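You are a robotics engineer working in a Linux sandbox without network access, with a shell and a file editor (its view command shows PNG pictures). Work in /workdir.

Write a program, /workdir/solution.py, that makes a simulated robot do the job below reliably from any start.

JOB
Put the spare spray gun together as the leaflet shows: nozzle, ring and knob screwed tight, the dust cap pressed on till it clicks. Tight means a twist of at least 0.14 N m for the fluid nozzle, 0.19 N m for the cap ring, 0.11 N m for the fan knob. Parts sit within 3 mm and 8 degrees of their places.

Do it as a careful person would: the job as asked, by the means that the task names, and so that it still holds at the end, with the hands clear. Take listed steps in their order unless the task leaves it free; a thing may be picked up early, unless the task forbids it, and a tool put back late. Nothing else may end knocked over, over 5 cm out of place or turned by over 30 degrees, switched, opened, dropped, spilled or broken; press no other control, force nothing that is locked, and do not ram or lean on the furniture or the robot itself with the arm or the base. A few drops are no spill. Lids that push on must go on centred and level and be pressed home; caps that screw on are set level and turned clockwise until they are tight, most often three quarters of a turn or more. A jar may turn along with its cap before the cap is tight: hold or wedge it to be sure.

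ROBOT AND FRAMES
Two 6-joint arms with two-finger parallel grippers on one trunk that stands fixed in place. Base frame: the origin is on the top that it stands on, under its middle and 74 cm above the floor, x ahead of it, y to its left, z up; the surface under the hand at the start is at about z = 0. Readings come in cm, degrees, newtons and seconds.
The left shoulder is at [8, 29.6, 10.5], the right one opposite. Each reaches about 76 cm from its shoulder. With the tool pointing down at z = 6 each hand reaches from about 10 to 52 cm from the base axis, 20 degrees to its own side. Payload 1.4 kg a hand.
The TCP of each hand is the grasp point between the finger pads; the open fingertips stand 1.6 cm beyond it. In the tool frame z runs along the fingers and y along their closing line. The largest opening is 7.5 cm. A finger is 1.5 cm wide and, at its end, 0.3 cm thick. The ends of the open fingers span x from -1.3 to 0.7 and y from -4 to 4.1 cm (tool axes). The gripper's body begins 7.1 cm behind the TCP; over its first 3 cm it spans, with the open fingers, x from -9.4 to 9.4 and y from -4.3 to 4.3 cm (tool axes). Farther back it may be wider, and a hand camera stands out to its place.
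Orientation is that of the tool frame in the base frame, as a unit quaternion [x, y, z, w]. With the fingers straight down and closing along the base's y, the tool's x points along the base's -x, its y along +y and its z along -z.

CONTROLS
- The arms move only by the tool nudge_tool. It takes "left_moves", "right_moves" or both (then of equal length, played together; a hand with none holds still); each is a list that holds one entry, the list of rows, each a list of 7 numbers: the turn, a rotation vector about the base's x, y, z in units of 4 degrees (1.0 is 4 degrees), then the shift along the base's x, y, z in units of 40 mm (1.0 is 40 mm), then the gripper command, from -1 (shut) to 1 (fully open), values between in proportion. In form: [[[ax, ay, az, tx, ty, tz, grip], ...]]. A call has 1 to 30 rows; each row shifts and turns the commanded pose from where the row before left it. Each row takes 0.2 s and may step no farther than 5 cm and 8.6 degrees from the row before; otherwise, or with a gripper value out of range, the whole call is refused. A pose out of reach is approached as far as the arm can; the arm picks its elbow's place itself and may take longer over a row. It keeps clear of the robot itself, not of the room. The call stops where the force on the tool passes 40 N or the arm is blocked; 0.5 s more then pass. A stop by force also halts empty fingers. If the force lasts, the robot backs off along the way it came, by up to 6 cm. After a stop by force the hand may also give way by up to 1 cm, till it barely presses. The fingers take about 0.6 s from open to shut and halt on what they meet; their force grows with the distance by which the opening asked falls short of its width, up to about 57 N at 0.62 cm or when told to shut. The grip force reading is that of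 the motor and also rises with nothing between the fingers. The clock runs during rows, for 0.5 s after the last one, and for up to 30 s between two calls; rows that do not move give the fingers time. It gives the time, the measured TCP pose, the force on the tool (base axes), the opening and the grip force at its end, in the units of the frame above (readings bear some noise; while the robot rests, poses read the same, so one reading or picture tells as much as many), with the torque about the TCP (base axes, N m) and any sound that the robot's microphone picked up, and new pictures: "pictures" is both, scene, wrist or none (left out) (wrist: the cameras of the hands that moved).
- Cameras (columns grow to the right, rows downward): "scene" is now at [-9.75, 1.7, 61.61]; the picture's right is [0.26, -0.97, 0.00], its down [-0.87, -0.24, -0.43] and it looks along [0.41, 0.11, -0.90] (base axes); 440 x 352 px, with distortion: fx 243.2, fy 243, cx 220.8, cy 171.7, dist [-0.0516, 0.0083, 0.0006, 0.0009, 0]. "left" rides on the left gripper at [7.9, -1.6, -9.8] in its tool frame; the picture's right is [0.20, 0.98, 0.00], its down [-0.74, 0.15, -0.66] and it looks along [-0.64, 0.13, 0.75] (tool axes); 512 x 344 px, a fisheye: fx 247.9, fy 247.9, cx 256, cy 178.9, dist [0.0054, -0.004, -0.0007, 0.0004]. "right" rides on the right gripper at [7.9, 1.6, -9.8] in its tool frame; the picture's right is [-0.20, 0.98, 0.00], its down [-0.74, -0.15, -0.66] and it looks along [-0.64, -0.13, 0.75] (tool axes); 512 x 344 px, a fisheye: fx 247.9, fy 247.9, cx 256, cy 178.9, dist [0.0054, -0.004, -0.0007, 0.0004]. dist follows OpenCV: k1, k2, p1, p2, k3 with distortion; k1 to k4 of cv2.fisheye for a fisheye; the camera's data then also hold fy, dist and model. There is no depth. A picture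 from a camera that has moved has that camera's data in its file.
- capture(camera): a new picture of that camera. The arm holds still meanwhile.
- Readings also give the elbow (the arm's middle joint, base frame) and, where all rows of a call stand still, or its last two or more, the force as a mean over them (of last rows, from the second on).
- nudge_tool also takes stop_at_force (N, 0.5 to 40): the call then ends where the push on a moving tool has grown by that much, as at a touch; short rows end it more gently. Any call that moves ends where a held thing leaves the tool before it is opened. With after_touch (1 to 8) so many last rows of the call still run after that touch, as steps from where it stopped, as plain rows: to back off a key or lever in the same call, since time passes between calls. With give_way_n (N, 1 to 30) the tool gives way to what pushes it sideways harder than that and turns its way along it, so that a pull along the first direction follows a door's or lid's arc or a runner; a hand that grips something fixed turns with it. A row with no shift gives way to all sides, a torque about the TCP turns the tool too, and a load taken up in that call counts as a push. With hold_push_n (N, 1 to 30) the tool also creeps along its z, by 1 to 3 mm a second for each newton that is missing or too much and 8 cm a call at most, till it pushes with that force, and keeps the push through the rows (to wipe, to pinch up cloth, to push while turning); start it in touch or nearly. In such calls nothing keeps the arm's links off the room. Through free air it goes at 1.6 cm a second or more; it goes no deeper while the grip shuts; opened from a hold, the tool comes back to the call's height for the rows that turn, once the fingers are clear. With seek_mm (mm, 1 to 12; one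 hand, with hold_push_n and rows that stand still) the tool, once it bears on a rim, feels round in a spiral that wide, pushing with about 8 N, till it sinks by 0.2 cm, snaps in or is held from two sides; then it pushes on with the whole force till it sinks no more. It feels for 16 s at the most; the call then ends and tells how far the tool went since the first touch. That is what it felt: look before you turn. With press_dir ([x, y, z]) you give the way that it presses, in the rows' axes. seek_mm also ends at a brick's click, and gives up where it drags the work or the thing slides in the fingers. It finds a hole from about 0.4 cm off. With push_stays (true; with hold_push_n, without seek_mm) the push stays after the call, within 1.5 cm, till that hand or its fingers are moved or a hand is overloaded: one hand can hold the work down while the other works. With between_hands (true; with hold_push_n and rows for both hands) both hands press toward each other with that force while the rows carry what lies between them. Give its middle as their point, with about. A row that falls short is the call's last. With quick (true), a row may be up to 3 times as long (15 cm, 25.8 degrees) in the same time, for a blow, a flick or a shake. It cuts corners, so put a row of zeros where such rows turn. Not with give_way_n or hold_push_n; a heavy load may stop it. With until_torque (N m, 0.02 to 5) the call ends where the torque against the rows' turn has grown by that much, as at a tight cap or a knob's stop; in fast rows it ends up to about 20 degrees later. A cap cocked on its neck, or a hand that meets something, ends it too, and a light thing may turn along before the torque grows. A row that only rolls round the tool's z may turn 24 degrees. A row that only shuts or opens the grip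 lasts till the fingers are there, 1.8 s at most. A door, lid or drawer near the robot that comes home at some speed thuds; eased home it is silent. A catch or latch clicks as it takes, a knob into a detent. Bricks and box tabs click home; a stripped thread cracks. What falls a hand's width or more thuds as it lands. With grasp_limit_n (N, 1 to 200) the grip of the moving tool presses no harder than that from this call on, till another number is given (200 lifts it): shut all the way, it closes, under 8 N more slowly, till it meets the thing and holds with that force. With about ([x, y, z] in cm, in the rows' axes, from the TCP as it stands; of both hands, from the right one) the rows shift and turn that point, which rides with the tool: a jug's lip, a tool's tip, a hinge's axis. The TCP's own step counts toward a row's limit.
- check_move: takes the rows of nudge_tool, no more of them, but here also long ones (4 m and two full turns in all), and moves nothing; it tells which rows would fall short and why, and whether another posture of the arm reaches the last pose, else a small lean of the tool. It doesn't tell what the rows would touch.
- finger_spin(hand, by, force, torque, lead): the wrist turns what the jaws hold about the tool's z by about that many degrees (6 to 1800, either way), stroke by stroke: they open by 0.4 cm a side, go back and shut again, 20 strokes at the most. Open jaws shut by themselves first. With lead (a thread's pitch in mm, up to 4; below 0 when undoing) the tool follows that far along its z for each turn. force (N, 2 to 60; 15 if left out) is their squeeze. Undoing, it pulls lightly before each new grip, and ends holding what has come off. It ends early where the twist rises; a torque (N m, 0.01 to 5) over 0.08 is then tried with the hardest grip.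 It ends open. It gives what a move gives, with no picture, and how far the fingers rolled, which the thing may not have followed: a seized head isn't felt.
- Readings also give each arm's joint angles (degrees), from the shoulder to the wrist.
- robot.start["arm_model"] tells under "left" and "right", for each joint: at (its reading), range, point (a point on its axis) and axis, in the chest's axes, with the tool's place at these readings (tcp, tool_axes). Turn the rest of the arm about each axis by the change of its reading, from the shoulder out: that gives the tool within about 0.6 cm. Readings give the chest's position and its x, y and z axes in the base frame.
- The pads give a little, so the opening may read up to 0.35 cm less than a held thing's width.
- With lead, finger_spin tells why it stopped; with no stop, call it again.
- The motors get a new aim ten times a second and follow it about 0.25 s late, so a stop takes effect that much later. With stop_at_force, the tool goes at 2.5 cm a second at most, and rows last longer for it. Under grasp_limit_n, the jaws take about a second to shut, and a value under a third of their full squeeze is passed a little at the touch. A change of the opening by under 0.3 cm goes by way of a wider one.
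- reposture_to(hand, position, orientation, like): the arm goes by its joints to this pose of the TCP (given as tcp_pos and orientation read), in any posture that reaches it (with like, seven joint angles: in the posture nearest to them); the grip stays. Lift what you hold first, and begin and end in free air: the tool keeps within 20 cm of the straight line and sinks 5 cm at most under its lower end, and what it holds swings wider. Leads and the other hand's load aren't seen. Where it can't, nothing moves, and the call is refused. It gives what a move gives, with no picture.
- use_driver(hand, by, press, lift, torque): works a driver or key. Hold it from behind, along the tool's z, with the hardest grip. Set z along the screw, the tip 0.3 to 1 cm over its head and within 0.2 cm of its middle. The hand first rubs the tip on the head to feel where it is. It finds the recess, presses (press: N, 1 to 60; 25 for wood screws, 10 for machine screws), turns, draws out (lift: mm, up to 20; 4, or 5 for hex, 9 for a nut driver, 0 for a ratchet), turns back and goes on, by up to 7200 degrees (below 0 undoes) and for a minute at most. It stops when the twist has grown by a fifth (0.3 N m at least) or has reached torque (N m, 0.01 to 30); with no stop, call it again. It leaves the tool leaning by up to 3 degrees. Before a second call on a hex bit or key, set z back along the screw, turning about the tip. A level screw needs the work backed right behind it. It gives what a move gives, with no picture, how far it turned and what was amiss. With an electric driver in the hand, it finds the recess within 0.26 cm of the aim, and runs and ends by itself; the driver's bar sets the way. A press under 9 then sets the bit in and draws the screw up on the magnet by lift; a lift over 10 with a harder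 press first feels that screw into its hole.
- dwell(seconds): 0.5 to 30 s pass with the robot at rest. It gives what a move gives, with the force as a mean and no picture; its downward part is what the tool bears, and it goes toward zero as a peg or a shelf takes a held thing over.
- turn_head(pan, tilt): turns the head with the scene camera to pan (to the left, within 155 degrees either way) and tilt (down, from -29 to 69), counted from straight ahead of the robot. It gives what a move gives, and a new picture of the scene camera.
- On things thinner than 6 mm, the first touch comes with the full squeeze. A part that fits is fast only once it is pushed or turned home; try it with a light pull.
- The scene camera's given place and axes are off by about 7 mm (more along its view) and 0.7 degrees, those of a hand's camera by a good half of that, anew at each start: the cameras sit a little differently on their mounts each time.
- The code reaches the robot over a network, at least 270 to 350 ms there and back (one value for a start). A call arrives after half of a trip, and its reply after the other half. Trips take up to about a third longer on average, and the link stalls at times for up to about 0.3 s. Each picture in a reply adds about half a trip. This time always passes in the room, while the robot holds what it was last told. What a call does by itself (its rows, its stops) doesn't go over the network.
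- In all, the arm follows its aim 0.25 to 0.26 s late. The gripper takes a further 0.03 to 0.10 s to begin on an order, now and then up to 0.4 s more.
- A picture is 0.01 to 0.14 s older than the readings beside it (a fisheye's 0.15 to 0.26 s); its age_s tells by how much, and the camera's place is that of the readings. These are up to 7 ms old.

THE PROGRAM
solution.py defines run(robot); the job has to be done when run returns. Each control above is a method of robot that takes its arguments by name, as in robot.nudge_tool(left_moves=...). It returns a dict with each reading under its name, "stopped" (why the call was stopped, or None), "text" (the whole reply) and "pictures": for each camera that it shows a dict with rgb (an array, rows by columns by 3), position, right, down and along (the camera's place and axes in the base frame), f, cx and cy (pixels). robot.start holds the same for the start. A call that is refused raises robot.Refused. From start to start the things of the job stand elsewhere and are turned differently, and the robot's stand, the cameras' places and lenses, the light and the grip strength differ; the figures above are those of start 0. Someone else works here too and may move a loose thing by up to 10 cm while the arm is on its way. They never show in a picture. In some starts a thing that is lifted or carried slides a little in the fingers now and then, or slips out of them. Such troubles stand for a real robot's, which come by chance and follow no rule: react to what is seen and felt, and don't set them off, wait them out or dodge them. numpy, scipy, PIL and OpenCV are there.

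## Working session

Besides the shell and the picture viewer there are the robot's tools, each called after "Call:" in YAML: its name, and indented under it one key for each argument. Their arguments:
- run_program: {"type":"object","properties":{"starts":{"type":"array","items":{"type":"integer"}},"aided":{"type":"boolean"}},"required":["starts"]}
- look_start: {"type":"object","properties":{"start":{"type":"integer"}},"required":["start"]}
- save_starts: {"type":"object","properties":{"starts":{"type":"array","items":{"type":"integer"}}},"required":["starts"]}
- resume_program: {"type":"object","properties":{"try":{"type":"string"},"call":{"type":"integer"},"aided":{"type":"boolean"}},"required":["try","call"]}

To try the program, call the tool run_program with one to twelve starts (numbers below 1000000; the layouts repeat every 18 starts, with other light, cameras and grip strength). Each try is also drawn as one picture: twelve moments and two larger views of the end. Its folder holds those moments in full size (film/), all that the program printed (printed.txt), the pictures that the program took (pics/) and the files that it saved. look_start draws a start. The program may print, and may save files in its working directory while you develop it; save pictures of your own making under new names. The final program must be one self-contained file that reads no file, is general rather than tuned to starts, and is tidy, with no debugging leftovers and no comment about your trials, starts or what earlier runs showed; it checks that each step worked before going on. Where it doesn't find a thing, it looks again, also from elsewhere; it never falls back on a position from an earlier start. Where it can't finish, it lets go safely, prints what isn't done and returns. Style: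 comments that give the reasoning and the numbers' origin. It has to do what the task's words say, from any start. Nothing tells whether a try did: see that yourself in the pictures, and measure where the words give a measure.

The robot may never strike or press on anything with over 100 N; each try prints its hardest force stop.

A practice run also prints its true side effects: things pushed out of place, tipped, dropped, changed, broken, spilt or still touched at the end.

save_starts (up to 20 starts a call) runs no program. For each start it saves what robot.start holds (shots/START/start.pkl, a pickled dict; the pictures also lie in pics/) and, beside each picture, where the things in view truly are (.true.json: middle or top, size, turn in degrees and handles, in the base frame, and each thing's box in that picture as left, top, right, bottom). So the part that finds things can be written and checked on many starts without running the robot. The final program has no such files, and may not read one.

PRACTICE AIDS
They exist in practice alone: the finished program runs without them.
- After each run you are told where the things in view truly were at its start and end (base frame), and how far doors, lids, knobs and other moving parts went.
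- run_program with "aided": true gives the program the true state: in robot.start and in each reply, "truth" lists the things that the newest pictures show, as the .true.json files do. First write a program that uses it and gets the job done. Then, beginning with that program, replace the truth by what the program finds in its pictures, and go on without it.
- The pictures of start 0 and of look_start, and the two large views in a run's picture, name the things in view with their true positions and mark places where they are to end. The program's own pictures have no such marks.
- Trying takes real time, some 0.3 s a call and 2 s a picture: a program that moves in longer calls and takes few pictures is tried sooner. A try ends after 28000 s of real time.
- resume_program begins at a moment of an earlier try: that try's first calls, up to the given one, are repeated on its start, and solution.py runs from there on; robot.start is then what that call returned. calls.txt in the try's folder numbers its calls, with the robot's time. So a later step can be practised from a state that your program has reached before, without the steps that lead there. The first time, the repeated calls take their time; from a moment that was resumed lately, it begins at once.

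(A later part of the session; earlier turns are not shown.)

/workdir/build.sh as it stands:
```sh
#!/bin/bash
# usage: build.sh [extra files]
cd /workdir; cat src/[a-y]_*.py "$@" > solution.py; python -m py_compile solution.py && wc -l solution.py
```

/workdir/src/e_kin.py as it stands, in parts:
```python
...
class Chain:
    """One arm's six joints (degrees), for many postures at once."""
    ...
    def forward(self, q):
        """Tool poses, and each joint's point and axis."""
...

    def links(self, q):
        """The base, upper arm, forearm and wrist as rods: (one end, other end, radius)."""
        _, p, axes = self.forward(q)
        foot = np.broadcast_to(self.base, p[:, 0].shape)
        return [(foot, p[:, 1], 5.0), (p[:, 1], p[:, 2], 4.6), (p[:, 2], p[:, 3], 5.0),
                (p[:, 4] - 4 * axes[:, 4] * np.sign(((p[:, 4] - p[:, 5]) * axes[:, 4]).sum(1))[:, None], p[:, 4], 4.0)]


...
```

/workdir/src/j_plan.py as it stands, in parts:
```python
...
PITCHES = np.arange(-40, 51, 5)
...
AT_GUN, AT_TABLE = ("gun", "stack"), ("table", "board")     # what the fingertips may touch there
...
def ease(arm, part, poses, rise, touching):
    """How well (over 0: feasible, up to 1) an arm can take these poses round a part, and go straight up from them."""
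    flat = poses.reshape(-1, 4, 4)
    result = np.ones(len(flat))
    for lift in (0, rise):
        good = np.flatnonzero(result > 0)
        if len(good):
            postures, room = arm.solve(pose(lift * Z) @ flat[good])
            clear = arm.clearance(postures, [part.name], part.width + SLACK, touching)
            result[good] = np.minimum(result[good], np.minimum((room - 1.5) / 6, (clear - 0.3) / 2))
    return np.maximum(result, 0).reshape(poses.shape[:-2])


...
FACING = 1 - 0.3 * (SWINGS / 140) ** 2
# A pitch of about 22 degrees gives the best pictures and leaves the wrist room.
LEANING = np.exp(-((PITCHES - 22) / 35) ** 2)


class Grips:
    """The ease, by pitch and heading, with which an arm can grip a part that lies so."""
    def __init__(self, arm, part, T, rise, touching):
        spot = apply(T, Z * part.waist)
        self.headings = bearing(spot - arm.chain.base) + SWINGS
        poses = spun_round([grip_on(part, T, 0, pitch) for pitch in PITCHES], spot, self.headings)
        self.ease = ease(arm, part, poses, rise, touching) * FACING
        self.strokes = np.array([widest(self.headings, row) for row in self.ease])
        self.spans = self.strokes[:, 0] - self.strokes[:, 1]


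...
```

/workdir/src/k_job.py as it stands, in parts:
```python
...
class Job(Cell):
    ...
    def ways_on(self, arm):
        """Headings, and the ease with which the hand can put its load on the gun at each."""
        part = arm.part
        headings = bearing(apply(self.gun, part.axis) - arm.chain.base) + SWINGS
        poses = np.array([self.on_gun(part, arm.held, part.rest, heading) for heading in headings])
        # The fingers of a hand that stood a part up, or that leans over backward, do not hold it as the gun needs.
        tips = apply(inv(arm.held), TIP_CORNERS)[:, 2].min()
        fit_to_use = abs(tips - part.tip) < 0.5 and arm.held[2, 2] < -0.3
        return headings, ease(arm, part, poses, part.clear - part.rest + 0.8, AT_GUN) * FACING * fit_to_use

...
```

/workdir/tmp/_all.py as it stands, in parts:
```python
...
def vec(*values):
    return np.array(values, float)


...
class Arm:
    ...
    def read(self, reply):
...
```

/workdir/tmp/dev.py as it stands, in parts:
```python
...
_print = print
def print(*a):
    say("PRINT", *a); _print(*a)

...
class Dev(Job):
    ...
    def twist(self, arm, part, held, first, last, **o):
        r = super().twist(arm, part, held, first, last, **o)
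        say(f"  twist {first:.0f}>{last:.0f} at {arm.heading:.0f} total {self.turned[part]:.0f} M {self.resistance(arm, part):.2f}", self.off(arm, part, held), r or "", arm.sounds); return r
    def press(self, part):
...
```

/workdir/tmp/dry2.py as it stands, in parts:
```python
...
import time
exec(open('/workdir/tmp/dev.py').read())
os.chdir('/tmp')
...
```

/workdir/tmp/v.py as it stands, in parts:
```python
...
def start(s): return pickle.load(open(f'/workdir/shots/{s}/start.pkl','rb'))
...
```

```bash
cd /workdir/tmp; sed -i 's/^def print(\*a):/def print(*a):\n    pass\ndef _unused(*a):/' /dev/null; for n in 1 3 14 15; do echo == $n; grep -v sink dry_$n.txt | awk '/take air cap|take cap ring/{c++} {a[NR]=$0} END{for(i=NR-7;i<=NR;i++) print a[i]}' | cut -c1-200; done
```

```text
== 1
[293 673s]   twist -0>-4 at -4 total 1944 M 1.00 fwd,side,z [-0.02  0.05 14.03] lean [-1.92  0.57] yaw 178 F [ 0.1 -0.4 -0.1] gap 4.7  
[303 692s] regrip cap ring right pitch -40 [114.  -0.] gap 4.7
[304 697s]   twist 114>-0 at -0 total 2059 M 1.00 fwd,side,z [ 0.01  0.1  14.08] lean [-2.01  0.67] yaw 63 F [ 0.1 -0.4 -0.1] gap 4.7  
[305 698s]   twist -0>-4 at -4 total 2063 M 1.00 fwd,side,z [-0.02  0.06 14.05] lean [-2.08  0.62] yaw 59 F [ 0.1 -0.4 -0.1] gap 4.7  
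[315 717s] regrip cap ring right pitch -40 [114.  -0.] gap 4.7
[316 722s]   twist 114>-0 at -0 total 2178 M 1.00 fwd,side,z [ 0.01  0.12 14.11] lean [-2.16  0.72] yaw -56 F [ 0.1 -0.4 -0.1] gap 4.7  
[317 724s]   twist -0>-4 at -4 total 2182 M 1.00 fwd,side,z [-0.02  0.07 14.07] lean [-2.23  0.66] yaw -60 F [ 0.1 -0.4 -0.1] gap 4.7  
[322 736s] end
== 3
[149 327s]   plan air cap 0.86 left heading -49 pitch 35 [28.  20.   1.8] foot 0.00 lean 0 yaw -19
[149 327s]   plan air cap 0.8 left heading -15 pitch 35 [28.  36.   1.8] foot 0.00 lean 0 yaw 20
[149 327s]   plan air cap 0.87 left heading -73 pitch 35 [20.   8.   1.8] foot 0.00 lean 0 yaw -73
[149 327s]   plan air cap 0.87 left heading -12 pitch 35 [40.  32.   1.8] foot 0.00 lean 0 yaw -12
[149 327s]   plan air cap 0.8 left heading 47 pitch 35 [20.  24.   1.8] foot 0.00 lean 0 yaw -108
[149 327s]   plan air cap 0.76 right heading 27 pitch 20 [12.  12.   1.8] foot 0.00 lean 0 yaw -57
[154 338s]   at [20.   8.   1.8] foot 0.00 lean 0 yaw -73
[155 343s] end
== 14
[136 323s] take air cap
[137 324s]   plan air cap 0.86 left heading -80 pitch 35 [ 31.8 -24.9   1.8] foot 0.00 lean 0 yaw -149
[137 324s] take air cap
[138 326s]   plan air cap 0.86 left heading -80 pitch 35 [ 31.8 -24.9   1.8] foot 0.00 lean 0 yaw -149
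[138 326s] take air cap
[139 327s]   plan air cap 0.86 left heading -80 pitch 35 [ 31.8 -24.9   1.8] foot 0.00 lean 0 yaw -149
[139 327s] take air cap
[141 333s] end
== 15
[159 351s] take cap ring
[160 352s]   plan cap ring 0.71 left heading -68 pitch 35 [ 28.7  -26.6    1.41] foot 0.00 lean 0 yaw -143
[160 352s] take cap ring
[161 354s]   plan cap ring 0.71 left heading -68 pitch 35 [ 28.7  -26.6    1.41] foot 0.00 lean 0 yaw -143
[161 354s] take cap ring
[162 355s]   plan cap ring 0.71 left heading -68 pitch 35 [ 28.7  -26.6    1.41] foot 0.00 lean 0 yaw -143
[162 355s] take cap ring
[164 362s] endsed: couldn't edit /dev/null: not a regular file
```

```bash
cd /workdir && python - <<'E'
p='/workdir/src/e_kin.py'; s=open(p).read()
s=s.replace('''    def links(self, q):''','''    def reach_left(self, q):
        """How much farther (cm) the wrist could get from the shoulder."""
        shoulder, elbow, wrist = np.moveaxis(self.forward(q)[1][:, 1:4], 1, 0)
        return sum(sign * np.linalg.norm(v, axis=1) for sign, v in ((1, elbow - shoulder), (1, wrist - elbow), (-1, wrist - shoulder)))

    def links(self, q):''')
open(p,'w').write(s)
p='/workdir/src/j_plan.py'; s=open(p).read()
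s=s.replace('''            result[good] = np.minimum(result[good], np.minimum((room - 1.5) / 6, (clear - 0.3) / 2))
''','''            margins = (room - 1.5) / 6, (clear - 0.3) / 2, (arm.chain.reach_left(postures) - 2) / 7
            result[good] = np.min([result[good], *margins], 0)
''')
open(p,'w').write(s)
E
cd tmp; cat > p5.py <<'E'
from v import *
c=Chain(start(0),'left'); print(c.points,c.axes)
for q3 in (20,60,100,140,170): print(q3,c.reach_left(vec(0,30,q3,40,90,0)),c.forward(vec(0,30,q3,40,90,0))[0][0][:3,3])
E
python p5.py; cat > dryall.sh <<'E'
cd /workdir/tmp; sed "s#os.chdir('/tmp')#os.makedirs('/tmp/b',exist_ok=True); os.chdir('/tmp/b')#" dry2.py > dry3.py
python dry2.py 0 1 2 3 4 5 6 7 8 | grep -v "is on\|put together" > o1.txt & python dry3.py 9 10 11 12 13 14 15 16 17 | grep -v "is on\|put together" > o2.txt; wait; cat o1.txt o2.txt | uniq -c | cut -c1-400
E
bash dryall.sh
```

```text
[[ 6.   30.01  6.41]
 [ 7.96 29.6  10.5 ]
 [19.07 27.27 34.34]
 [43.55 22.13 37.57]
 [47.25 21.36 30.08]
 [43.3  22.17 26.64]] [[ 0.    0.   -1.  ]
 [ 0.21  0.98  0.  ]
 [ 0.21  0.98  0.  ]
 [ 0.21  0.98  0.  ]
 [ 0.98 -0.21 -0.02]
 [ 0.02  0.    1.  ]]
20 [0.08] [60.14 30.01 49.31]
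60 [4.14] [61.28 30.01 20.55]
100 [13.93] [43.66 30.01 -2.21]
140 [28.26] [15.54 30.01 -8.32]
170 [40.94] [-4.55 30.01  0.09]
      1 a pose is out of the left arm's reach
      1 0 calls 341 time 815 cpu 13 relays 0 limits 0 [] 
      1 1 calls 337 time 833 cpu 14 relays 0 limits 0 [] 
      1 2 calls 332 time 820 cpu 14 relays 0 limits 0 [] 
      1 3 calls 362 time 832 cpu 13 relays 0 limits 0 [] 
      1 4 calls 331 time 812 cpu 14 relays 0 limits 0 [] 
      1 5 calls 351 time 821 cpu 13 relays 0 limits 0 [] 
      1 6 calls 350 time 820 cpu 12 relays 0 limits 0 [] 
      1 7 calls 325 time 804 cpu 14 relays 0 limits 0 [] 
      1 8 calls 329 time 803 cpu 14 relays 0 limits 0 [] 
      1 9 calls 328 time 810 cpu 14 relays 0 limits 0 [] 
      1 10 calls 377 time 869 cpu 14 relays 0 limits 0 [] 
      1 11 calls 306 time 771 cpu 13 relays 0 limits 0 [] 
      1 12 calls 328 time 804 cpu 14 relays 0 limits 0 [] 
      1 13 calls 310 time 784 cpu 13 relays 0 limits 0 [] 
      1 14 calls 331 time 843 cpu 14 relays 0 limits 0 [] 
      1 15 calls 328 time 808 cpu 14 relays 0 limits 0 [] 
      1 16 calls 331 time 806 cpu 14 relays 0 limits 0 [] 
      1 17 calls 406 time 909 cpu 17 relays 1 limits 0 [] 
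```

```bash
cd /workdir/tmp; grep -v "sink\|twist\|look\|load" dry_0.txt | cut -c1-150 | sed -n 1,22p; LEAN=90 python dry2.py 7 4 | grep -v "is on" | uniq -c | cut -c1-300; grep -v "sink\|twist\|look\|load" dry_7.txt | cut -c1-150 | sed -n 10,34p
```

```text
[13 31s] calibrated left gun [29.91 18.24 -0.02] {'affle': ([28.0, 43.0], 1.0), ' seal': ([28.0, 36.0], 1.0), 'ozzle': ([39.0, 17.0], 1.0), 'r cap': (
[13 31s]   plan air baffle 1 left heading 40 pitch 20 [27.6 42.6  2.2] foot 1.80 lean 0 yaw -83
[13 31s] take air baffle
[20 45s]   shut 3.4 20 F [-0.4  0.1  0.6]
[37 73s]   sits air baffle [ 0.  -0.  15.6] foot 15.20 lean 0 yaw -149 
[37 73s]   plan nozzle seal 1 left heading 26 pitch 20 [28.4 36.5  2. ] foot 1.80 lean 0 yaw -83
[37 73s] take nozzle seal
[44 87s]   shut 1.9 12 F [-0.4  0.1  0.6]
[60 112s]   sits nozzle seal [ 0.  -0.  16.2] foot 16.00 lean 0 yaw -135 
[60 112s]   plan fluid nozzle 0.034 left heading 58 pitch -25 [39.   17.    1.11] foot 0.00 lean 0 yaw -32
[60 112s] take fluid nozzle
[67 126s]   shut 1.7999999999999998 30 F [-0.4  0.1  0.6]
[86 161s] regrip fluid nozzle left pitch -30 [ 31. -83.] gap 1.7999999999999998
[119 270s]   sits fluid nozzle [ 0.    0.   17.51] foot 16.40 lean 0 yaw -57 
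[119 270s]   plan air cap 0.96 left heading -29 pitch 25 [13.  15.7  1.8] foot 0.00 lean 0 yaw -116
[119 270s] take air cap
[127 287s]   shut 2.9 35 F [-0.4  0.1  0.6]
[143 314s]   sits air cap [ 0.  -0.  17.8] foot 16.00 lean 0 yaw -88 
[143 314s]   plan cap ring 0.37 left heading -55 pitch 40 [ 38.8  -16.4    1.41] foot 0.00 lean 0 yaw 117
[143 314s] take cap ring
[150 328s]   shut 4.7 30 F [-0.4  0.1  0.6]
[169 364s]   sits cap ring [ 0.    0.   15.44] foot 14.03 lean 0 yaw 96 
      1 the gun is put together
      1 7 calls 380 time 939 cpu 24 relays 3 limits 0 [] 
      1 the gun is put together
      1 4 calls 404 time 991 cpu 29 relays 4 limits 0 [] 
[60 113s]   plan fluid nozzle 0.00019 right heading 97 pitch 40 [38.1  12.1   0.96] foot 0.96 lean 90 yaw -83
[71 141s] calibrated right gun [24.79  3.1  -0.28] {'ozzle': ([38.0, 13.0], 1.0), 'r cap': ([43.0, -30.0], 1.0), ' ring': ([24.0, -21.0], 1.0), 't cap
[71 141s]   plan fluid nozzle 0.00024 right heading 97 pitch 40 [38.1  12.1   0.96] foot 0.96 lean 90 yaw -83
[71 141s] take fluid nozzle
[78 156s]   shut 1.7999999999999998 30 F [ 0.   0.5 -0.6]
[81 159s] put down fluid nozzle
[81 159s]   plan fluid nozzle 0.85 right heading 58 pitch 30 [ 36.   -20.     1.11] foot 0.00 lean 0 yaw -92
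[81 159s]   plan fluid nozzle 0.74 right heading 67 pitch 30 [ 20.   -36.     1.11] foot 0.00 lean 0 yaw 157
[81 159s]   plan fluid nozzle 0.00042 right heading 80 pitch 40 [12.    4.    0.96] foot 0.96 lean 90 yaw 160
[81 159s]   plan fluid nozzle 0.81 right heading 105 pitch 35 [ 32.   -12.     1.11] foot 0.00 lean 0 yaw 135
[81 159s]   plan fluid nozzle 0.85 right heading 14 pitch 35 [ 16.   -16.     1.11] foot 0.00 lean 0 yaw -16
[81 159s]   plan fluid nozzle 0.87 right heading 9 pitch 35 [ 36.   -36.     1.11] foot 0.00 lean 0 yaw 99
[86 174s]   at [ 36.   -36.     1.11] foot 0.00 lean 0 yaw 99
[86 174s]   plan fluid nozzle 0.87 right heading 9 pitch 35 [ 36.   -36.     1.11] foot 0.00 lean 0 yaw 99
[86 174s] take fluid nozzle
[93 188s]   shut 1.7999999999999998 30 F [ 0.   0.5 -0.6]
[109 217s]   sits fluid nozzle [ 0.    0.   17.51] foot 16.40 lean 0 yaw 101 
[114 228s] regrip fluid nozzle right pitch -30 [117.   3.] gap 1.7999999999999998
[144 327s]   sits fluid nozzle [ 0.    0.   17.51] foot 16.40 lean 0 yaw 150 
[144 327s]   plan air cap 0.00017 right heading 57 pitch 45 [ 42.2  -31.4    1.59] foot 1.84 lean 98 yaw 57
[144 327s] take air cap
[152 345s]   shut 2.9 35 F [ 0.   0.5 -0.6]
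[155 349s] put down air cap
[155 349s]   plan air cap 0.82 right heading 78 pitch 35 [ 36.  -20.    1.8] foot 0.00 lean 0 yaw 118
[155 349s]   plan air cap 0.77 right heading 57 pitch 35 [ 20.  -36.    1.8] foot 0.00 lean 0 yaw 107
```

```bash
cd /workdir && python - <<'E'
p='/workdir/src/j_plan.py'; s=open(p).read()
s=s.replace('''LEANING = np.exp(-((PITCHES - 22) / 35) ** 2)
''','''LEANING = np.exp(-((PITCHES - 22) / 35) ** 2)
# A little chance in each choice keeps a second try from repeating the first.
CHANCE = np.random.default_rng(0)
''')
s=s.replace("        self.ease = ease(arm, part, poses, rise, touching) * FACING\n","""        self.ease = ease(arm, part, poses, rise, touching) * FACING * CHANCE.uniform(0.93, 1, poses.shape[:2])
        if touching is AT_GUN:
            self.ease[PITCHES < 5] = 0
""")
open(p,'w').write(s)
p='/workdir/src/k_job.py'; s=open(p).read()
s=s.replace("arm.held[2, 2] < -0.3","arm.held[0, 2] < 0")
open(p,'w').write(s)
p='/workdir/tmp/dev.py'; s=open(p).read()
s=s.replace('r or "", arm.sounds); return r','r or "", arm.sounds, *(("centre", arm.centre) if o else ())); return r')
open(p,'w').write(s)
E
./build.sh tmp/dev.py
```

```text
2197 solution.py
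```

Call:
run_program:
  starts: [0,1,2,3,4,7,8,10,11,13,14,17]
  aided: true

```text
start 0: the program ran to its end; ended at 474 s after 225 calls; force stops 0; side effects: none; picture: runs/012_start0/film.png
truly, at the start (base frame, cm): air baffle middle [27.6, 42.6, 2.2], turned -83.0 degrees; nozzle seal middle [28.4, 36.5, 2.0], turned -83.0 degrees; air cap middle [13.0, 15.7, 1.8], turned -116.0 degrees; fluid nozzle middle [39.0, 17.0, 1.1], turned -32.0 degrees; cap ring middle [38.8, -16.4, 1.4], turned 117.0 degrees; dust cap middle [34.2, 3.5, 1.7], turned 67.0 degrees; fan knob middle [25.4, 5.2, 1.1], turned -107.0 degrees; leaflet middle [58.6, 31.2, 13.3], turned -83.0 degrees; peg board middle [28.0, 39.6, 1.2], turned -83.0 degrees; sealed lacquer tin middle [70.5, -34.0, 3.9], turned -130.0 degrees
truly, at the end (base frame, cm): air baffle middle [27.7, -3.5, 0.4], turned 171.0 degrees; nozzle seal middle [28.4, 36.5, 2.0], turned -83.0 degrees; air cap middle [13.0, 15.7, 1.8], turned -116.0 degrees; cap ring middle [38.8, -16.4, 1.4], turned 117.0 degrees; dust cap middle [34.2, 3.5, 1.7], turned 67.0 degrees; fan knob middle [25.4, 5.2, 1.1], turned -107.0 degrees; peg board middle [28.0, 39.6, 1.2], turned -83.0 degrees; leaflet middle [58.6, 31.2, 13.3], turned -83.0 degrees
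the air baffle caught 0.3 cm over its place
the air baffle caught 0.3 cm over its place
the air baffle caught 0.3 cm over its place
the air baffle caught 0.3 cm over its place
the air baffle caught 0.3 cm over its place
the air baffle caught 0.3 cm over its place
the air baffle caught 0.3 cm over its place
the air baffle caught 0.3 cm over its place
the air baffle caught 0.3 cm over its place
the air baffle caught 0.3 cm over its place
not done: air baffle, nozzle seal, fluid nozzle, air cap, cap ring, dust cap, fan knob
time 474.0 calls 225

start 1: the program ran to its end; ended at 499 s after 244 calls; force stops 0; side effects: none; picture: runs/012_start1/film.png
truly, at the start (base frame, cm): air baffle middle [29.5, 30.0, 2.2], turned -59.0 degrees; nozzle seal middle [32.8, 24.7, 2.0], turned -59.0 degrees; air cap middle [27.6, -23.4, 1.8], turned -117.0 degrees; fluid nozzle middle [21.2, 32.0, 1.1], turned 136.0 degrees; cap ring middle [41.8, 4.2, 1.4], turned -16.0 degrees; dust cap middle [11.6, -11.5, 1.7], turned 149.0 degrees; fan knob middle [44.7, 22.4, 1.1], turned -168.0 degrees; peg board middle [31.1, 27.4, 1.2], turned -59.0 degrees; leaflet middle [61.0, 13.1, 13.3], turned -87.0 degrees; sealed lacquer tin middle [70.5, -44.0, 3.9], turned -130.0 degrees
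truly, at the end (base frame, cm): air baffle middle [20.1, -3.7, 0.4], turned -111.0 degrees; nozzle seal middle [32.8, 24.7, 2.0], turned -59.0 degrees; air cap middle [27.6, -23.4, 1.8], turned -117.0 degrees; fluid nozzle middle [21.2, 32.0, 1.1], turned 136.0 degrees; cap ring middle [41.8, 4.2, 1.4], turned -16.0 degrees; dust cap middle [11.6, -11.5, 1.7], turned 149.0 degrees; fan knob middle [44.7, 22.4, 1.1], turned -168.0 degrees; peg board middle [31.1, 27.4, 1.2], turned -59.0 degrees; leaflet middle [61.0, 13.1, 13.3], turned -87.0 degrees
the air baffle caught 0.2 cm over its place
the air baffle caught 0.2 cm over its place
the air baffle caught 0.3 cm over its place
the air baffle caught 0.3 cm over its place
the air baffle caught 0.2 cm over its place
the air baffle caught 0.2 cm over its place
the air baffle caught 0.2 cm over its place
the air baffle caught 0.3 cm over its place
the air baffle caught 0.2 cm over its place
the air baffle caught 0.2 cm over its place
not done: air baffle, nozzle seal, fluid nozzle, air cap, cap ring, dust cap, fan knob
time 499.1 calls 244

start 2: the program ran to its end; ended at 485 s after 237 calls; force stops 0; side effects: none; picture: runs/012_start2/film.png
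truly, at the start (base frame, cm): air baffle middle [26.6, 21.1, 2.2], turned -90.0 degrees; nozzle seal middle [26.6, 14.9, 2.0], turned -90.0 degrees; air cap middle [20.2, 6.2, 1.8], turned 96.0 degrees; fluid nozzle middle [40.3, 1.3, 1.1], turned 143.0 degrees; cap ring middle [35.7, -15.1, 1.4], turned -46.0 degrees; dust cap middle [42.0, -33.6, 1.7], turned 75.0 degrees; fan knob middle [40.2, 11.3, 1.1], turned -102.0 degrees; peg board middle [26.6, 18.1, 1.2], turned -90.0 degrees; leaflet middle [61.2, -6.1, 13.3], turned -104.0 degrees; sealed lacquer tin middle [70.5, -49.0, 3.9], turned -130.0 degrees; painted swatch middle [71.5, 56.0, 0.9], turned -65.0 degrees
truly, at the end (base frame, cm): air baffle middle [14.8, -3.3, 0.4], turned -120.0 degrees; nozzle seal middle [26.6, 14.9, 2.0], turned -90.0 degrees; air cap middle [20.2, 6.2, 1.8], turned 96.0 degrees; fluid nozzle middle [40.3, 1.3, 1.1], turned 143.0 degrees; cap ring middle [35.7, -15.1, 1.4], turned -46.0 degrees; dust cap middle [42.0, -33.6, 1.7], turned 75.0 degrees; fan knob middle [40.2, 11.3, 1.1], turned -102.0 degrees; peg board middle [26.6, 18.1, 1.2], turned -90.0 degrees
the air baffle caught 0.3 cm over its place
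the air baffle caught 0.4 cm over its place
the air baffle caught 0.4 cm over its place
the air baffle caught 0.4 cm over its place
the air baffle caught 0.4 cm over its place
the air baffle caught 0.4 cm over its place
the air baffle caught 0.4 cm over its place
the air baffle caught 0.4 cm over its place
the air baffle caught 0.4 cm over its place
the air baffle caught 0.4 cm over its place
not done: air baffle, nozzle seal, fluid nozzle, air cap, cap ring, dust cap, fan knob
time 484.9 calls 237

start 3: the program ran to its end; ended at 1127 s after 488 calls; force stops 0; side effects: none; picture: runs/012_start3/film.png
truly, at the start (base frame, cm): air baffle middle [12.3, -2.6, 2.2], turned -29.0 degrees; nozzle seal middle [17.8, -5.6, 2.0], turned -29.0 degrees; air cap middle [32.7, -5.4, 1.8], turned -88.0 degrees; fluid nozzle middle [10.7, 5.4, 1.1], turned 166.0 degrees; cap ring middle [23.9, -31.1, 1.4], turned -168.0 degrees; dust cap middle [36.9, -29.8, 1.7], turned -42.0 degrees; fan knob middle [39.6, -24.7, 1.1], turned 21.0 degrees; painted swatch middle [21.6, 51.3, 0.9], turned -20.0 degrees; leaflet middle [51.6, 1.2, 13.3], turned -41.0 degrees; peg board middle [15.0, -4.1, 1.2], turned -29.0 degrees
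truly, at the end (base frame, cm): air cap middle [29.3, -14.5, 17.8], turned -42.0 degrees; cap ring middle [29.3, -14.5, 15.4], turned -56.0 degrees; dust cap middle [29.3, -14.5, 18.6], turned -39.0 degrees; fan knob middle [34.0, -19.2, 13.1], turned 88.0 degrees; painted swatch middle [21.6, 51.3, 0.9], turned -20.0 degrees
the air baffle is on
the nozzle seal caught 0.2 cm over its place
the nozzle seal is on
the fluid nozzle is on
the air cap is on
the cap ring is on
the dust cap is on
the fan knob is on
the gun is put together
time 1126.5 calls 488

start 4: the program ran to its end; ended at 496 s after 233 calls; force stops 0; side effects: none; picture: runs/012_start4/film.png
truly, at the start (base frame, cm): air baffle middle [32.2, 31.1, 2.2], turned -89.0 degrees; nozzle seal middle [32.2, 24.9, 2.0], turned -89.0 degrees; air cap middle [12.6, 0.4, 1.8], turned 71.0 degrees; fluid nozzle middle [40.9, 20.9, 1.1], turned 35.0 degrees; cap ring middle [25.8, -16.6, 1.4], turned 174.0 degrees; dust cap middle [40.9, 8.1, 1.7], turned -42.0 degrees; fan knob middle [40.4, -20.3, 1.1], turned -112.0 degrees; peg board middle [32.2, 28.1, 1.2], turned -89.0 degrees; leaflet middle [58.0, -6.8, 13.3], turned -84.0 degrees; sealed lacquer tin middle [70.5, -49.0, 3.9], turned -130.0 degrees; painted swatch middle [71.5, 56.0, 0.9], turned -65.0 degrees
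truly, at the end (base frame, cm): air baffle middle [32.3, 16.1, 0.4], turned -164.0 degrees; nozzle seal middle [32.2, 24.9, 2.0], turned -89.0 degrees; air cap middle [12.6, 0.4, 1.8], turned 71.0 degrees; fluid nozzle middle [40.9, 20.9, 1.1], turned 35.0 degrees; cap ring middle [25.8, -16.6, 1.4], turned 174.0 degrees; dust cap middle [40.9, 8.1, 1.7], turned -42.0 degrees; fan knob middle [40.4, -20.3, 1.1], turned -112.0 degrees; peg board middle [32.2, 28.1, 1.2], turned -89.0 degrees
the air baffle caught 0.4 cm over its place
the air baffle caught 0.4 cm over its place
the air baffle caught 0.4 cm over its place
the air baffle caught 0.4 cm over its place
the air baffle caught 0.4 cm over its place
the air baffle caught 0.4 cm over its place
the air baffle caught 0.4 cm over its place
the air baffle caught 0.4 cm over its place
the air baffle caught 0.4 cm over its place
the air baffle caught 0.3 cm over its place
not done: air baffle, nozzle seal, fluid nozzle, air cap, cap ring, dust cap, fan knob
time 496.1 calls 233

start 7: the program ran to its end; ended at 485 s after 220 calls; force stops 0; side effects: none; picture: runs/012_start7/film.png
truly, at the start (base frame, cm): air baffle middle [26.2, 27.3, 2.2], turned -81.0 degrees; nozzle seal middle [27.1, 21.2, 2.0], turned -81.0 degrees; air cap middle [42.2, -31.4, 1.8], turned -123.0 degrees; fluid nozzle middle [38.1, 12.1, 1.1], turned -83.0 degrees; cap ring middle [23.7, -19.7, 1.4], turned 97.0 degrees; dust cap middle [15.4, -8.4, 1.7], turned 4.0 degrees; fan knob middle [31.1, -29.7, 1.1], turned 82.0 degrees; peg board middle [26.6, 24.3, 1.2], turned -81.0 degrees; leaflet middle [54.1, 5.8, 13.3], turned -87.0 degrees; sealed lacquer tin middle [65.5, -49.0, 3.9], turned -130.0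 degrees; painted swatch middle [66.5, 56.0, 0.9], turned -65.0 degrees
truly, at the end (base frame, cm): air baffle middle [10.9, 8.2, 0.4], turned -68.0 degrees; nozzle seal middle [27.1, 21.2, 2.0], turned -81.0 degrees; air cap middle [42.2, -31.4, 1.8], turned -123.0 degrees; fluid nozzle middle [38.1, 12.1, 1.1], turned -83.0 degrees; cap ring middle [23.7, -19.7, 1.4], turned 97.0 degrees; dust cap middle [15.4, -8.4, 1.7], turned 4.0 degrees; fan knob middle [31.1, -29.7, 1.1], turned 82.0 degrees; peg board middle [26.6, 24.3, 1.2], turned -81.0 degrees; leaflet middle [54.1, 5.8, 13.3], turned -87.0 degrees
the air baffle caught 0.5 cm over its place
the air baffle caught 0.5 cm over its place
the air baffle caught 0.5 cm over its place
the air baffle caught 0.4 cm over its place
the air baffle caught 0.5 cm over its place
the air baffle caught 0.5 cm over its place
the air baffle caught 0.5 cm over its place
the air baffle caught 0.4 cm over its place
the air baffle caught 0.4 cm over its place
the air baffle caught 0.4 cm over its place
not done: air baffle, nozzle seal, fluid nozzle, air cap, cap ring, dust cap, fan knob
time 484.6 calls 220

start 8: the program ran to its end; ended at 944 s after 387 calls; force stops 0; side effects: none; picture: runs/012_start8/film.png
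truly, at the start (base frame, cm): air baffle middle [21.7, 29.1, 2.2], turned -71.0 degrees; nozzle seal middle [23.7, 23.2, 2.0], turned -71.0 degrees; air cap middle [38.1, 6.9, 1.8], turned 170.0 degrees; fluid nozzle middle [11.2, 12.0, 1.1], turned 57.0 degrees; cap ring middle [33.8, -15.4, 1.4], turned 92.0 degrees; dust cap middle [11.5, -3.8, 1.7], turned 8.0 degrees; fan knob middle [24.7, -13.9, 1.1], turned -108.0 degrees; peg board middle [22.7, 26.3, 1.2], turned -71.0 degrees; leaflet middle [56.7, 2.4, 13.3], turned -93.0 degrees; sealed lacquer tin middle [65.5, -49.0, 3.9], turned -130.0 degrees; painted swatch middle [66.5, 56.0, 0.9], turned -65.0 degrees
truly, at the end (base frame, cm): air baffle middle [25.5, 4.0, 15.6], turned -41.0 degrees; air cap middle [25.5, 4.0, 17.8], turned -94.0 degrees; fluid nozzle middle [25.5, 4.0, 17.5], turned 168.0 degrees; cap ring middle [25.5, 4.0, 15.4], turned -155.0 degrees; dust cap middle [25.5, 4.0, 18.6], turned -39.0 degrees; fan knob middle [25.5, -2.6, 13.1], turned -4.0 degrees; peg board middle [22.7, 26.3, 1.2], turned -71.0 degrees
the air baffle is on
the nozzle seal is on
the fluid nozzle is not where it was seen
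the fluid nozzle is on
the air cap is on
the cap ring is on
the dust cap is on
the fan knob is on
the gun is put together
time 943.9 calls 387

start 10: the program ran to its end; ended at 483 s after 230 calls; force stops 0; side effects: none; picture: runs/012_start10/film.png
truly, at the start (base frame, cm): air baffle middle [16.5, 4.4, 2.2], turned -81.0 degrees; air cap middle [26.0, -29.0, 1.8], turned 40.0 degrees; fluid nozzle middle [35.0, -25.4, 1.1], turned -128.0 degrees; cap ring middle [37.7, -7.0, 1.4], turned 74.0 degrees; dust cap middle [50.1, -23.6, 1.7], turned -51.0 degrees; fan knob middle [30.1, -1.3, 1.1], turned -44.0 degrees; painted swatch middle [21.6, 51.3, 0.9], turned -20.0 degrees; leaflet middle [54.4, 0.4, 13.3], turned -51.0 degrees; peg board middle [17.0, 1.4, 1.2], turned -81.0 degrees
truly, at the end (base frame, cm): air baffle middle [35.9, -36.5, 0.4], turned -161.0 degrees; air cap middle [26.0, -29.0, 1.8], turned 40.0 degrees; fluid nozzle middle [35.0, -25.4, 1.1], turned -128.0 degrees; cap ring middle [37.7, -7.0, 1.4], turned 74.0 degrees; dust cap middle [50.1, -23.6, 1.7], turned -51.0 degrees; fan knob middle [30.1, -1.3, 1.1], turned -44.0 degrees; painted swatch middle [21.6, 51.3, 0.9], turned -20.0 degrees
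the air baffle caught 0.3 cm over its place
the air baffle caught 0.3 cm over its place
the air baffle caught 0.3 cm over its place
the air baffle caught 0.3 cm over its place
the air baffle caught 0.3 cm over its place
the air baffle caught 0.3 cm over its place
the air baffle caught 0.3 cm over its place
the air baffle caught 0.3 cm over its place
the air baffle caught 0.2 cm over its place
the air baffle caught 0.2 cm over its place
not done: air baffle, nozzle seal, fluid nozzle, air cap, cap ring, dust cap, fan knob
time 482.7 calls 230

start 11: the program ran to its end; ended at 468 s after 215 calls; force stops 0; side effects: none; picture: runs/012_start11/film.png
truly, at the start (base frame, cm): air baffle middle [33.5, 18.1, 2.2], turned -83.0 degrees; nozzle seal middle [34.2, 12.0, 2.0], turned -83.0 degrees; air cap middle [14.7, 7.0, 1.8], turned -77.0 degrees; fluid nozzle middle [17.5, -5.9, 1.1], turned 20.0 degrees; cap ring middle [27.4, -21.5, 1.4], turned 104.0 degrees; fan knob middle [16.6, -23.2, 1.1], turned 137.0 degrees; peg board middle [33.9, 15.2, 1.2], turned -83.0 degrees; leaflet middle [56.5, 7.9, 13.3], turned -94.0 degrees; sealed lacquer tin middle [65.5, -49.0, 3.9], turned -130.0 degrees; painted swatch middle [66.5, 56.0, 0.9], turned -65.0 degrees
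truly, at the end (base frame, cm): air baffle middle [32.1, 28.0, 0.4], turned -51.0 degrees; nozzle seal middle [34.2, 12.0, 2.0], turned -83.0 degrees; air cap middle [14.7, 7.0, 1.8], turned -77.0 degrees; fluid nozzle middle [17.5, -5.9, 1.1], turned 20.0 degrees; cap ring middle [27.4, -21.5, 1.4], turned 104.0 degrees; dust cap middle [16.4, -37.1, 1.7], turned -129.0 degrees; fan knob middle [16.6, -23.2, 1.1], turned 137.0 degrees; peg board middle [33.9, 15.2, 1.2], turned -83.0 degrees; leaflet middle [56.5, 7.9, 13.3], turned -94.0 degrees
the air baffle caught 0.4 cm over its place
the air baffle caught 0.3 cm over its place
the air baffle caught 0.4 cm over its place
the air baffle caught 0.4 cm over its place
the air baffle caught 0.4 cm over its place
the air baffle caught 0.4 cm over its place
the air baffle caught 0.4 cm over its place
the air baffle caught 0.4 cm over its place
the air baffle caught 0.4 cm over its place
the air baffle caught 0.4 cm over its place
not done: air baffle, nozzle seal, fluid nozzle, air cap, cap ring, dust cap, fan knob
time 467.8 calls 215

start 13: the program ran to its end; ended at 507 s after 236 calls; force stops 0; side effects: none; picture: runs/012_start13/film.png
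truly, at the start (base frame, cm): air baffle middle [18.7, 22.6, 2.2], turned -101.0 degrees; air cap middle [37.4, 18.0, 1.8], turned -176.0 degrees; fluid nozzle middle [34.9, 29.4, 1.1], turned 41.0 degrees; cap ring middle [13.9, -1.5, 1.4], turned 165.0 degrees; dust cap middle [21.8, -30.5, 1.7], turned 150.0 degrees; fan knob middle [22.0, 3.4, 1.1], turned -123.0 degrees; leaflet middle [58.9, 20.4, 13.3], turned -82.0 degrees; peg board middle [18.2, 19.7, 1.2], turned -101.0 degrees; sealed lacquer tin middle [70.5, -44.0, 3.9], turned -130.0 degrees
truly, at the end (base frame, cm): air baffle middle [23.7, -7.6, 0.4], turned -52.0 degrees; air cap middle [37.4, 18.0, 1.8], turned -176.0 degrees; fluid nozzle middle [34.9, 29.4, 1.1], turned 41.0 degrees; cap ring middle [13.9, -1.5, 1.4], turned 165.0 degrees; dust cap middle [21.8, -30.5, 1.7], turned 150.0 degrees; fan knob middle [22.0, 3.4, 1.1], turned -123.0 degrees; peg board middle [18.2, 19.7, 1.2], turned -101.0 degrees; leaflet middle [58.9, 20.4, 13.3], turned -82.0 degrees
the air baffle caught 0.4 cm over its place
the air baffle caught 0.4 cm over its place
the air baffle caught 0.4 cm over its place
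the air baffle caught 0.4 cm over its place
the air baffle caught 0.5 cm over its place
the air baffle caught 0.5 cm over its place
the air baffle caught 0.4 cm over its place
the air baffle caught 0.4 cm over its place
the air baffle caught 0.4 cm over its place
the air baffle caught 0.5 cm over its place
not done: air baffle, nozzle seal, fluid nozzle, air cap, cap ring, dust cap, fan knob
time 506.8 calls 236

start 14: the program ran to its end; ended at 1094 s after 446 calls; force stops 0; side effects: none; picture: runs/012_start14/film.png
truly, at the start (base frame, cm): air baffle middle [21.2, 38.1, 2.2], turned -122.0 degrees; air cap middle [31.8, -24.9, 1.8], turned -149.0 degrees; fluid nozzle middle [21.6, 2.9, 1.1], turned 97.0 degrees; cap ring middle [14.7, -4.7, 1.4], turned 160.0 degrees; dust cap middle [33.9, 7.8, 1.7], turned 91.0 degrees; fan knob middle [28.5, 28.4, 1.1], turned -122.0 degrees; leaflet middle [53.5, 22.7, 13.3], turned -88.0 degrees; peg board middle [19.6, 35.6, 1.2], turned -122.0 degrees; sealed lacquer tin middle [65.5, -39.0, 3.9], turned -130.0 degrees
truly, at the end (base frame, cm): cap ring middle [25.5, 14.0, 15.4], turned -98.0 degrees; dust cap middle [25.5, 14.0, 18.6], turned 39.0 degrees; fan knob middle [25.5, 7.4, 13.1], turned -176.0 degrees; peg board middle [19.6, 35.6, 1.2], turned -122.0 degrees; leaflet middle [53.5, 22.7, 13.3], turned -88.0 degrees
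the air baffle is on
the nozzle seal is on
the fluid nozzle is on
the air cap is on
the cap ring is on
the dust cap caught 0.9 cm over its place
the dust cap is on
the fan knob is on
the gun is put together
time 1093.7 calls 446

start 17: the program ran to its end; ended at 489 s after 229 calls; force stops 0; side effects: none; picture: runs/012_start17/film.png
truly, at the start (base frame, cm): air baffle middle [14.4, -6.9, 2.2], turned -69.0 degrees; nozzle seal middle [16.6, -12.7, 2.0], turned -69.0 degrees; fluid nozzle middle [48.0, -14.3, 1.1], turned -151.0 degrees; cap ring middle [43.6, -34.7, 1.4], turned -113.0 degrees; dust cap middle [52.1, -35.9, 1.7], turned 129.0 degrees; fan knob middle [35.0, -32.5, 1.1], turned 115.0 degrees; painted swatch middle [28.6, 44.2, 0.9], turned -20.0 degrees; peg board middle [15.5, -9.7, 1.2], turned -69.0 degrees; leaflet middle [60.3, 0.2, 13.3], turned -51.0 degrees
truly, at the end (base frame, cm): air baffle middle [11.9, 3.5, 0.4], turned -55.0 degrees; nozzle seal middle [16.6, -12.7, 2.0], turned -69.0 degrees; air cap middle [46.6, -47.8, 1.8], turned -100.0 degrees; fluid nozzle middle [48.0, -14.3, 1.1], turned -151.0 degrees; cap ring middle [43.6, -34.7, 1.4], turned -113.0 degrees; dust cap middle [52.1, -35.9, 1.7], turned 129.0 degrees; fan knob middle [35.0, -32.5, 1.1], turned 115.0 degrees; painted swatch middle [28.6, 44.2, 0.9], turned -20.0 degrees; peg board middle [15.5, -9.7, 1.2], turned -69.0 degrees
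the air baffle caught 0.5 cm over its place
the air baffle caught 0.5 cm over its place
the air baffle caught 0.5 cm over its place
the air baffle caught 0.5 cm over its place
the air baffle caught 0.6 cm over its place
the air baffle caught 0.6 cm over its place
the air baffle caught 0.6 cm over its place
the air baffle caught 0.6 cm over its place
the air baffle caught 0.5 cm over its place
the air baffle caught 0.6 cm over its place
not done: air baffle, nozzle seal, fluid nozzle, air cap, cap ring, dust cap, fan knob
time 489.1 calls 229
```

```bash
cd /workdir; sed -i 's/    say("PRINT", \*a); _print(\*a)/    say("PRINT", *a)/' tmp/dev.py; for n in 7 17 8; do echo == $n; grep -v calibrated runs/012_start$n/dbg.txt | sed -n 2,20p | cut -c1-220 | sed 's/  */ /g'; done
```

```text
== 7
[13 34s] plan air baffle 0.94 left heading -53 pitch 25 [27.61 26.99 2.17] foot 1.77 lean 0 yaw 0
[13 34s] take air baffle
[15 40s] look 0.99 [27.6 27.1 2.41] foot 2.01 lean 0 yaw 0 TRUE [26.2, 27.3, 2.2] foot 1.8 yaw -81.0 tilt 0
[17 42s] look 1.00 [27.55 27.03 2.43] foot 2.03 lean 0 yaw 0 TRUE [26.2, 27.3, 2.2] foot 1.8 yaw -81.0 tilt 0
[19 44s] look 0.98 [27.56 26.94 2.43] foot 2.03 lean 0 yaw 0 TRUE [26.2, 27.3, 2.2] foot 1.8 yaw -81.0 tilt 0
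[20 48s] shut 3.42 20 F [1.2 1.4 0.9]
[23 51s] load True change [ 0.01 0.01 -0.01 0.23 0.13 -0. ] 3.42 TRUE [26.1, 27.3, 6.9] foot 6.5 yaw -82.0 tilt 0
[25 57s] load True change [ 0.01 0. -0.01 0.15 0.07 0. ] fwd,side,z [ 0.17 -0.19 20.17] lean [0.21 0.11] yaw 2 F [-0.7 1.2 -1.8] gap 3.42 TRUE [25.5, 3.7, 20.5] foot 20.1 yaw -81.0 tilt 0
[27 60s] load True change [ 0.01 -0. -0.01 0.07 0.04 0. ] fwd,side,z [-0.03 -0.11 18.61] lean [0.68 0.03] yaw 1 F [ 0.9 -2.9 2. ] gap 3.42 TRUE [25.4, 4.0, 18.9] foot 18.5 yaw -81.0 tilt 0
[30 63s] load True change [ 0. 0. -0. 0.06 0. 0. ] fwd,side,z [ 0.01 0.08 17.56] lean [-0.1 -0.12] yaw 1 F [ 2.1 -2.5 1.7] gap 3.42 TRUE [25.5, 4.1, 17.9] foot 17.5 yaw -81.0 tilt 1
[31 65s] sink fwd,side,z [-0.04 -0.02 17.61] lean [-0.11 0.33] yaw 1 F [ 1.5 -2.2 2.2] gap 3.42
[32 67s] sink fwd,side,z [-0.01 0.05 16.83] lean [-0.1 -0.21] yaw 2 F [ 1.7 -1.5 1.3] gap 3.42
[33 69s] sink fwd,side,z [-0.01 -0.04 16.08] lean [ 0.21 -0.08] yaw 1 F [ 2.8 -2. 1.3] gap 3.42
[34 71s] sink fwd,side,z [ 0.05 0.05 15.67] lean [-0.39 -0.07] yaw 2 F [ 2.6 -2. 4.2] gap 3.42
[35 73s] sink fwd,side,z [ 0.01 0.02 15.65] lean [-1.09 -0.14] yaw 1 F [ 0.9 -1.4 5.8] gap 3.42
[36 76s] sink fwd,side,z [ 0.06 -0.04 15.65] lean [-1.47 -0.39] yaw 2 F [ 0.7 -0.3 5.1] gap 3.42
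[37 80s] sink fwd,side,z [ 0.06 0.01 15.66] lean [-1.34 -0.39] yaw 2 F [ 1.2 -1.5 5.1] gap 3.42
[38 84s] sink fwd,side,z [ 0.06 0.02 15.66] lean [-1.18 -0.23] yaw 2 F [ 1. -0.9 5.6] gap 3.42
[39 88s] sink fwd,side,z [ 0.04 -0.02 15.67] lean [-1.25 -0.11] yaw 2 F [ 0.7 -1. 5.6] gap 3.42
== 17
[7 16s] gun True [-0.02 0.22 -0.13 -0.02 0.25 0.27]
[9 23s] gun True [-0.15 -0.07 -0.14 0.41 0.34 -0.1 ]
[13 33s] plan air baffle 0.98 right heading 65 pitch 25 [14.54 -6.88 2.18] foot 1.78 lean 0 yaw -0
[13 33s] take air baffle
[15 41s] look 1.00 [14.47 -6.47 2.42] foot 2.02 lean 0 yaw -0 TRUE [14.4, -6.9, 2.2] foot 1.8 yaw -69.0 tilt 0
[17 43s] look 1.00 [14.52 -6.51 2.41] foot 2.01 lean 0 yaw -0 TRUE [14.4, -6.9, 2.2] foot 1.8 yaw -69.0 tilt 0
[19 45s] look 0.90 [14.6 -6.5 2.41] foot 2.01 lean 0 yaw 0 TRUE [14.4, -6.9, 2.2] foot 1.8 yaw -69.0 tilt 0
[20 49s] shut 3.34 20 F [-0.6 0. 0.4]
[23 52s] load True change [-0. -0.01 0.01 0.04 0.31 -0. ] 3.34 TRUE [14.5, -6.9, 6.9] foot 6.4 yaw -69.0 tilt 3
[25 58s] gun True [-0.11 -0.15 -0.03 -0.08 0.11 -0.26]
[25 58s] load True change [-0. -0.01 0.01 0.04 0.28 0. ] fwd,side,z [ 0.11 0.09 20.38] lean [ 0.04 -0.18] yaw -95 F [-2.5 0.2 -2.1] gap 3.34 TRUE [36.5, -21.4, 20.7] foot 20.2 yaw -119.0 tilt 3
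[27 60s] load True change [ 0.01 0.01 -0.01 0.13 0.24 0.01] fwd,side,z [-0.07 -0.12 18.64] lean [ 0.2 -0.35] yaw -95 F [2.1 1.6 2.3] gap 3.34 TRUE [36.4, -21.7, 18.9] foot 18.4 yaw -119.0 tilt 2
[30 64s] load True change [ 0. 0.01 -0.01 0.14 0.17 0.01] fwd,side,z [-0. -0.07 17.6 ] lean [ 0.13 -0.31] yaw -94 F [2.7 0.3 2. ] gap 3.34 TRUE [36.4, -21.6, 17.9] foot 17.4 yaw -119.0 tilt 2
[33 68s] sink fwd,side,z [ 0.06 0. 17.57] lean [ 0.02 -0.13] yaw -94 F [3.1 1.3 2.2] gap 3.34
[34 70s] sink fwd,side,z [-0.09 0.08 17.29] lean [-0.84 -0.13] yaw -95 F [2.7 0.3 3.7] gap 3.34
[35 72s] sink fwd,side,z [-0.04 -0.1 16.83] lean [-0.6 0.27] yaw -95 F [1.7 1.3 2. ] gap 3.34
[36 74s] sink fwd,side,z [-0.02 -0.1 16.34] lean [-0.43 0.28] yaw -94 F [1.6 0.1 1.7] gap 3.34
[37 76s] sink fwd,side,z [-0.02 -0.08 15.79] lean [-0.26 0.11] yaw -95 F [2.1 0.2 0.7] gap 3.34
[38 78s] sink fwd,side,z [-0.02 -0.09 15.71] lean [-0.98 0.2 ] yaw -95 F [ 1.2 -0.1 4.6] gap 3.34
== 8
[7 18s] gun True [-0.02 0. 0.25 -0.42 -0.43 -0.24]
[9 22s] gun True [-0.25 -0.08 0.31 -0.23 -0.11 0.04]
[13 34s] plan air baffle 0.88 left heading -84 pitch 25 [20.96 29. 2.19] foot 1.79 lean 0 yaw 0
[13 34s] take air baffle
[15 41s] look 1.00 [20.46 28.99 2.35] foot 1.95 lean 0 yaw 0 TRUE [21.7, 29.1, 2.2] foot 1.8 yaw -71.0 tilt 0
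[17 44s] look 1.00 [20.49 28.95 2.39] foot 1.99 lean 0 yaw 0 TRUE [21.7, 29.1, 2.2] foot 1.8 yaw -71.0 tilt 0
[19 46s] look 0.99 [20.42 28.92 2.4 ] foot 2.00 lean 0 yaw 0 TRUE [21.7, 29.1, 2.2] foot 1.8 yaw -71.0 tilt 0
[22 52s] shut 3.32 20 F [0.6 0.6 0.1]
[25 55s] load True change [ 0.02 -0.01 -0. 0.18 0.02 0. ] 3.32 TRUE [21.8, 29.2, 7.0] foot 6.6 yaw -71.0 tilt 0
[27 62s] load True change [ 0.01 -0. -0.11 0.14 0.04 0. ] fwd,side,z [ 0.08 -0.13 20.22] lean [0.26 0.11] yaw 30 F [-1.1 2.1 -2.4] gap 3.32 TRUE [25.4, 3.9, 20.4] foot 20.0 yaw -40.0 tilt 0
[29 65s] load True change [ 0.01 -0. -0.06 0.02 -0.01 0. ] fwd,side,z [ 0.04 -0.02 18.48] lean [0.15 0.07] yaw 30 F [ 0.8 -0.9 1.9] gap 3.32 TRUE [25.5, 4.0, 18.7] foot 18.3 yaw -40.0 tilt 0
[33 69s] load True change [ 0.01 -0.01 -0.03 0.05 0. 0. ] fwd,side,z [ 0. -0.09 17.62] lean [-0.07 0.19] yaw 29 F [ 0.8 -1.8 1.8] gap 3.32 TRUE [25.4, 4.0, 17.9] foot 17.5 yaw -41.0 tilt 1
[34 71s] sink fwd,side,z [ 0.01 -0.02 17.63] lean [-0.13 0.34] yaw 30 F [ 0.2 -0.6 1.3] gap 3.32
[35 73s] sink fwd,side,z [-0.01 -0.06 16.99] lean [-0.07 -0.23] yaw 30 F [ 2. -2.1 1.3] gap 3.32
[36 75s] sink fwd,side,z [ 0.01 0.04 16.33] lean [ 0.04 -0.06] yaw 30 F [ 1.5 -1.5 2.6] gap 3.32
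[37 77s] sink fwd,side,z [-0.04 -0.05 15.62] lean [-0.04 -0.13] yaw 30 F [ 2.5 -2.5 2.2] gap 3.32
[38 78s] sink fwd,side,z [ 0.01 -0.01 15.33] lean [-0.59 0.1 ] yaw 30 F [ 1.7 -2.2 3.5] gap 3.32
[42 83s] sits air baffle [-0.02 -0.02 15.61] foot 15.21 lean 1 yaw 30 TRUE [25.5, 4.0, 15.6] foot 15.2 yaw -40.0 tilt 0
[42 83s] PRINT the air baffle is on
```

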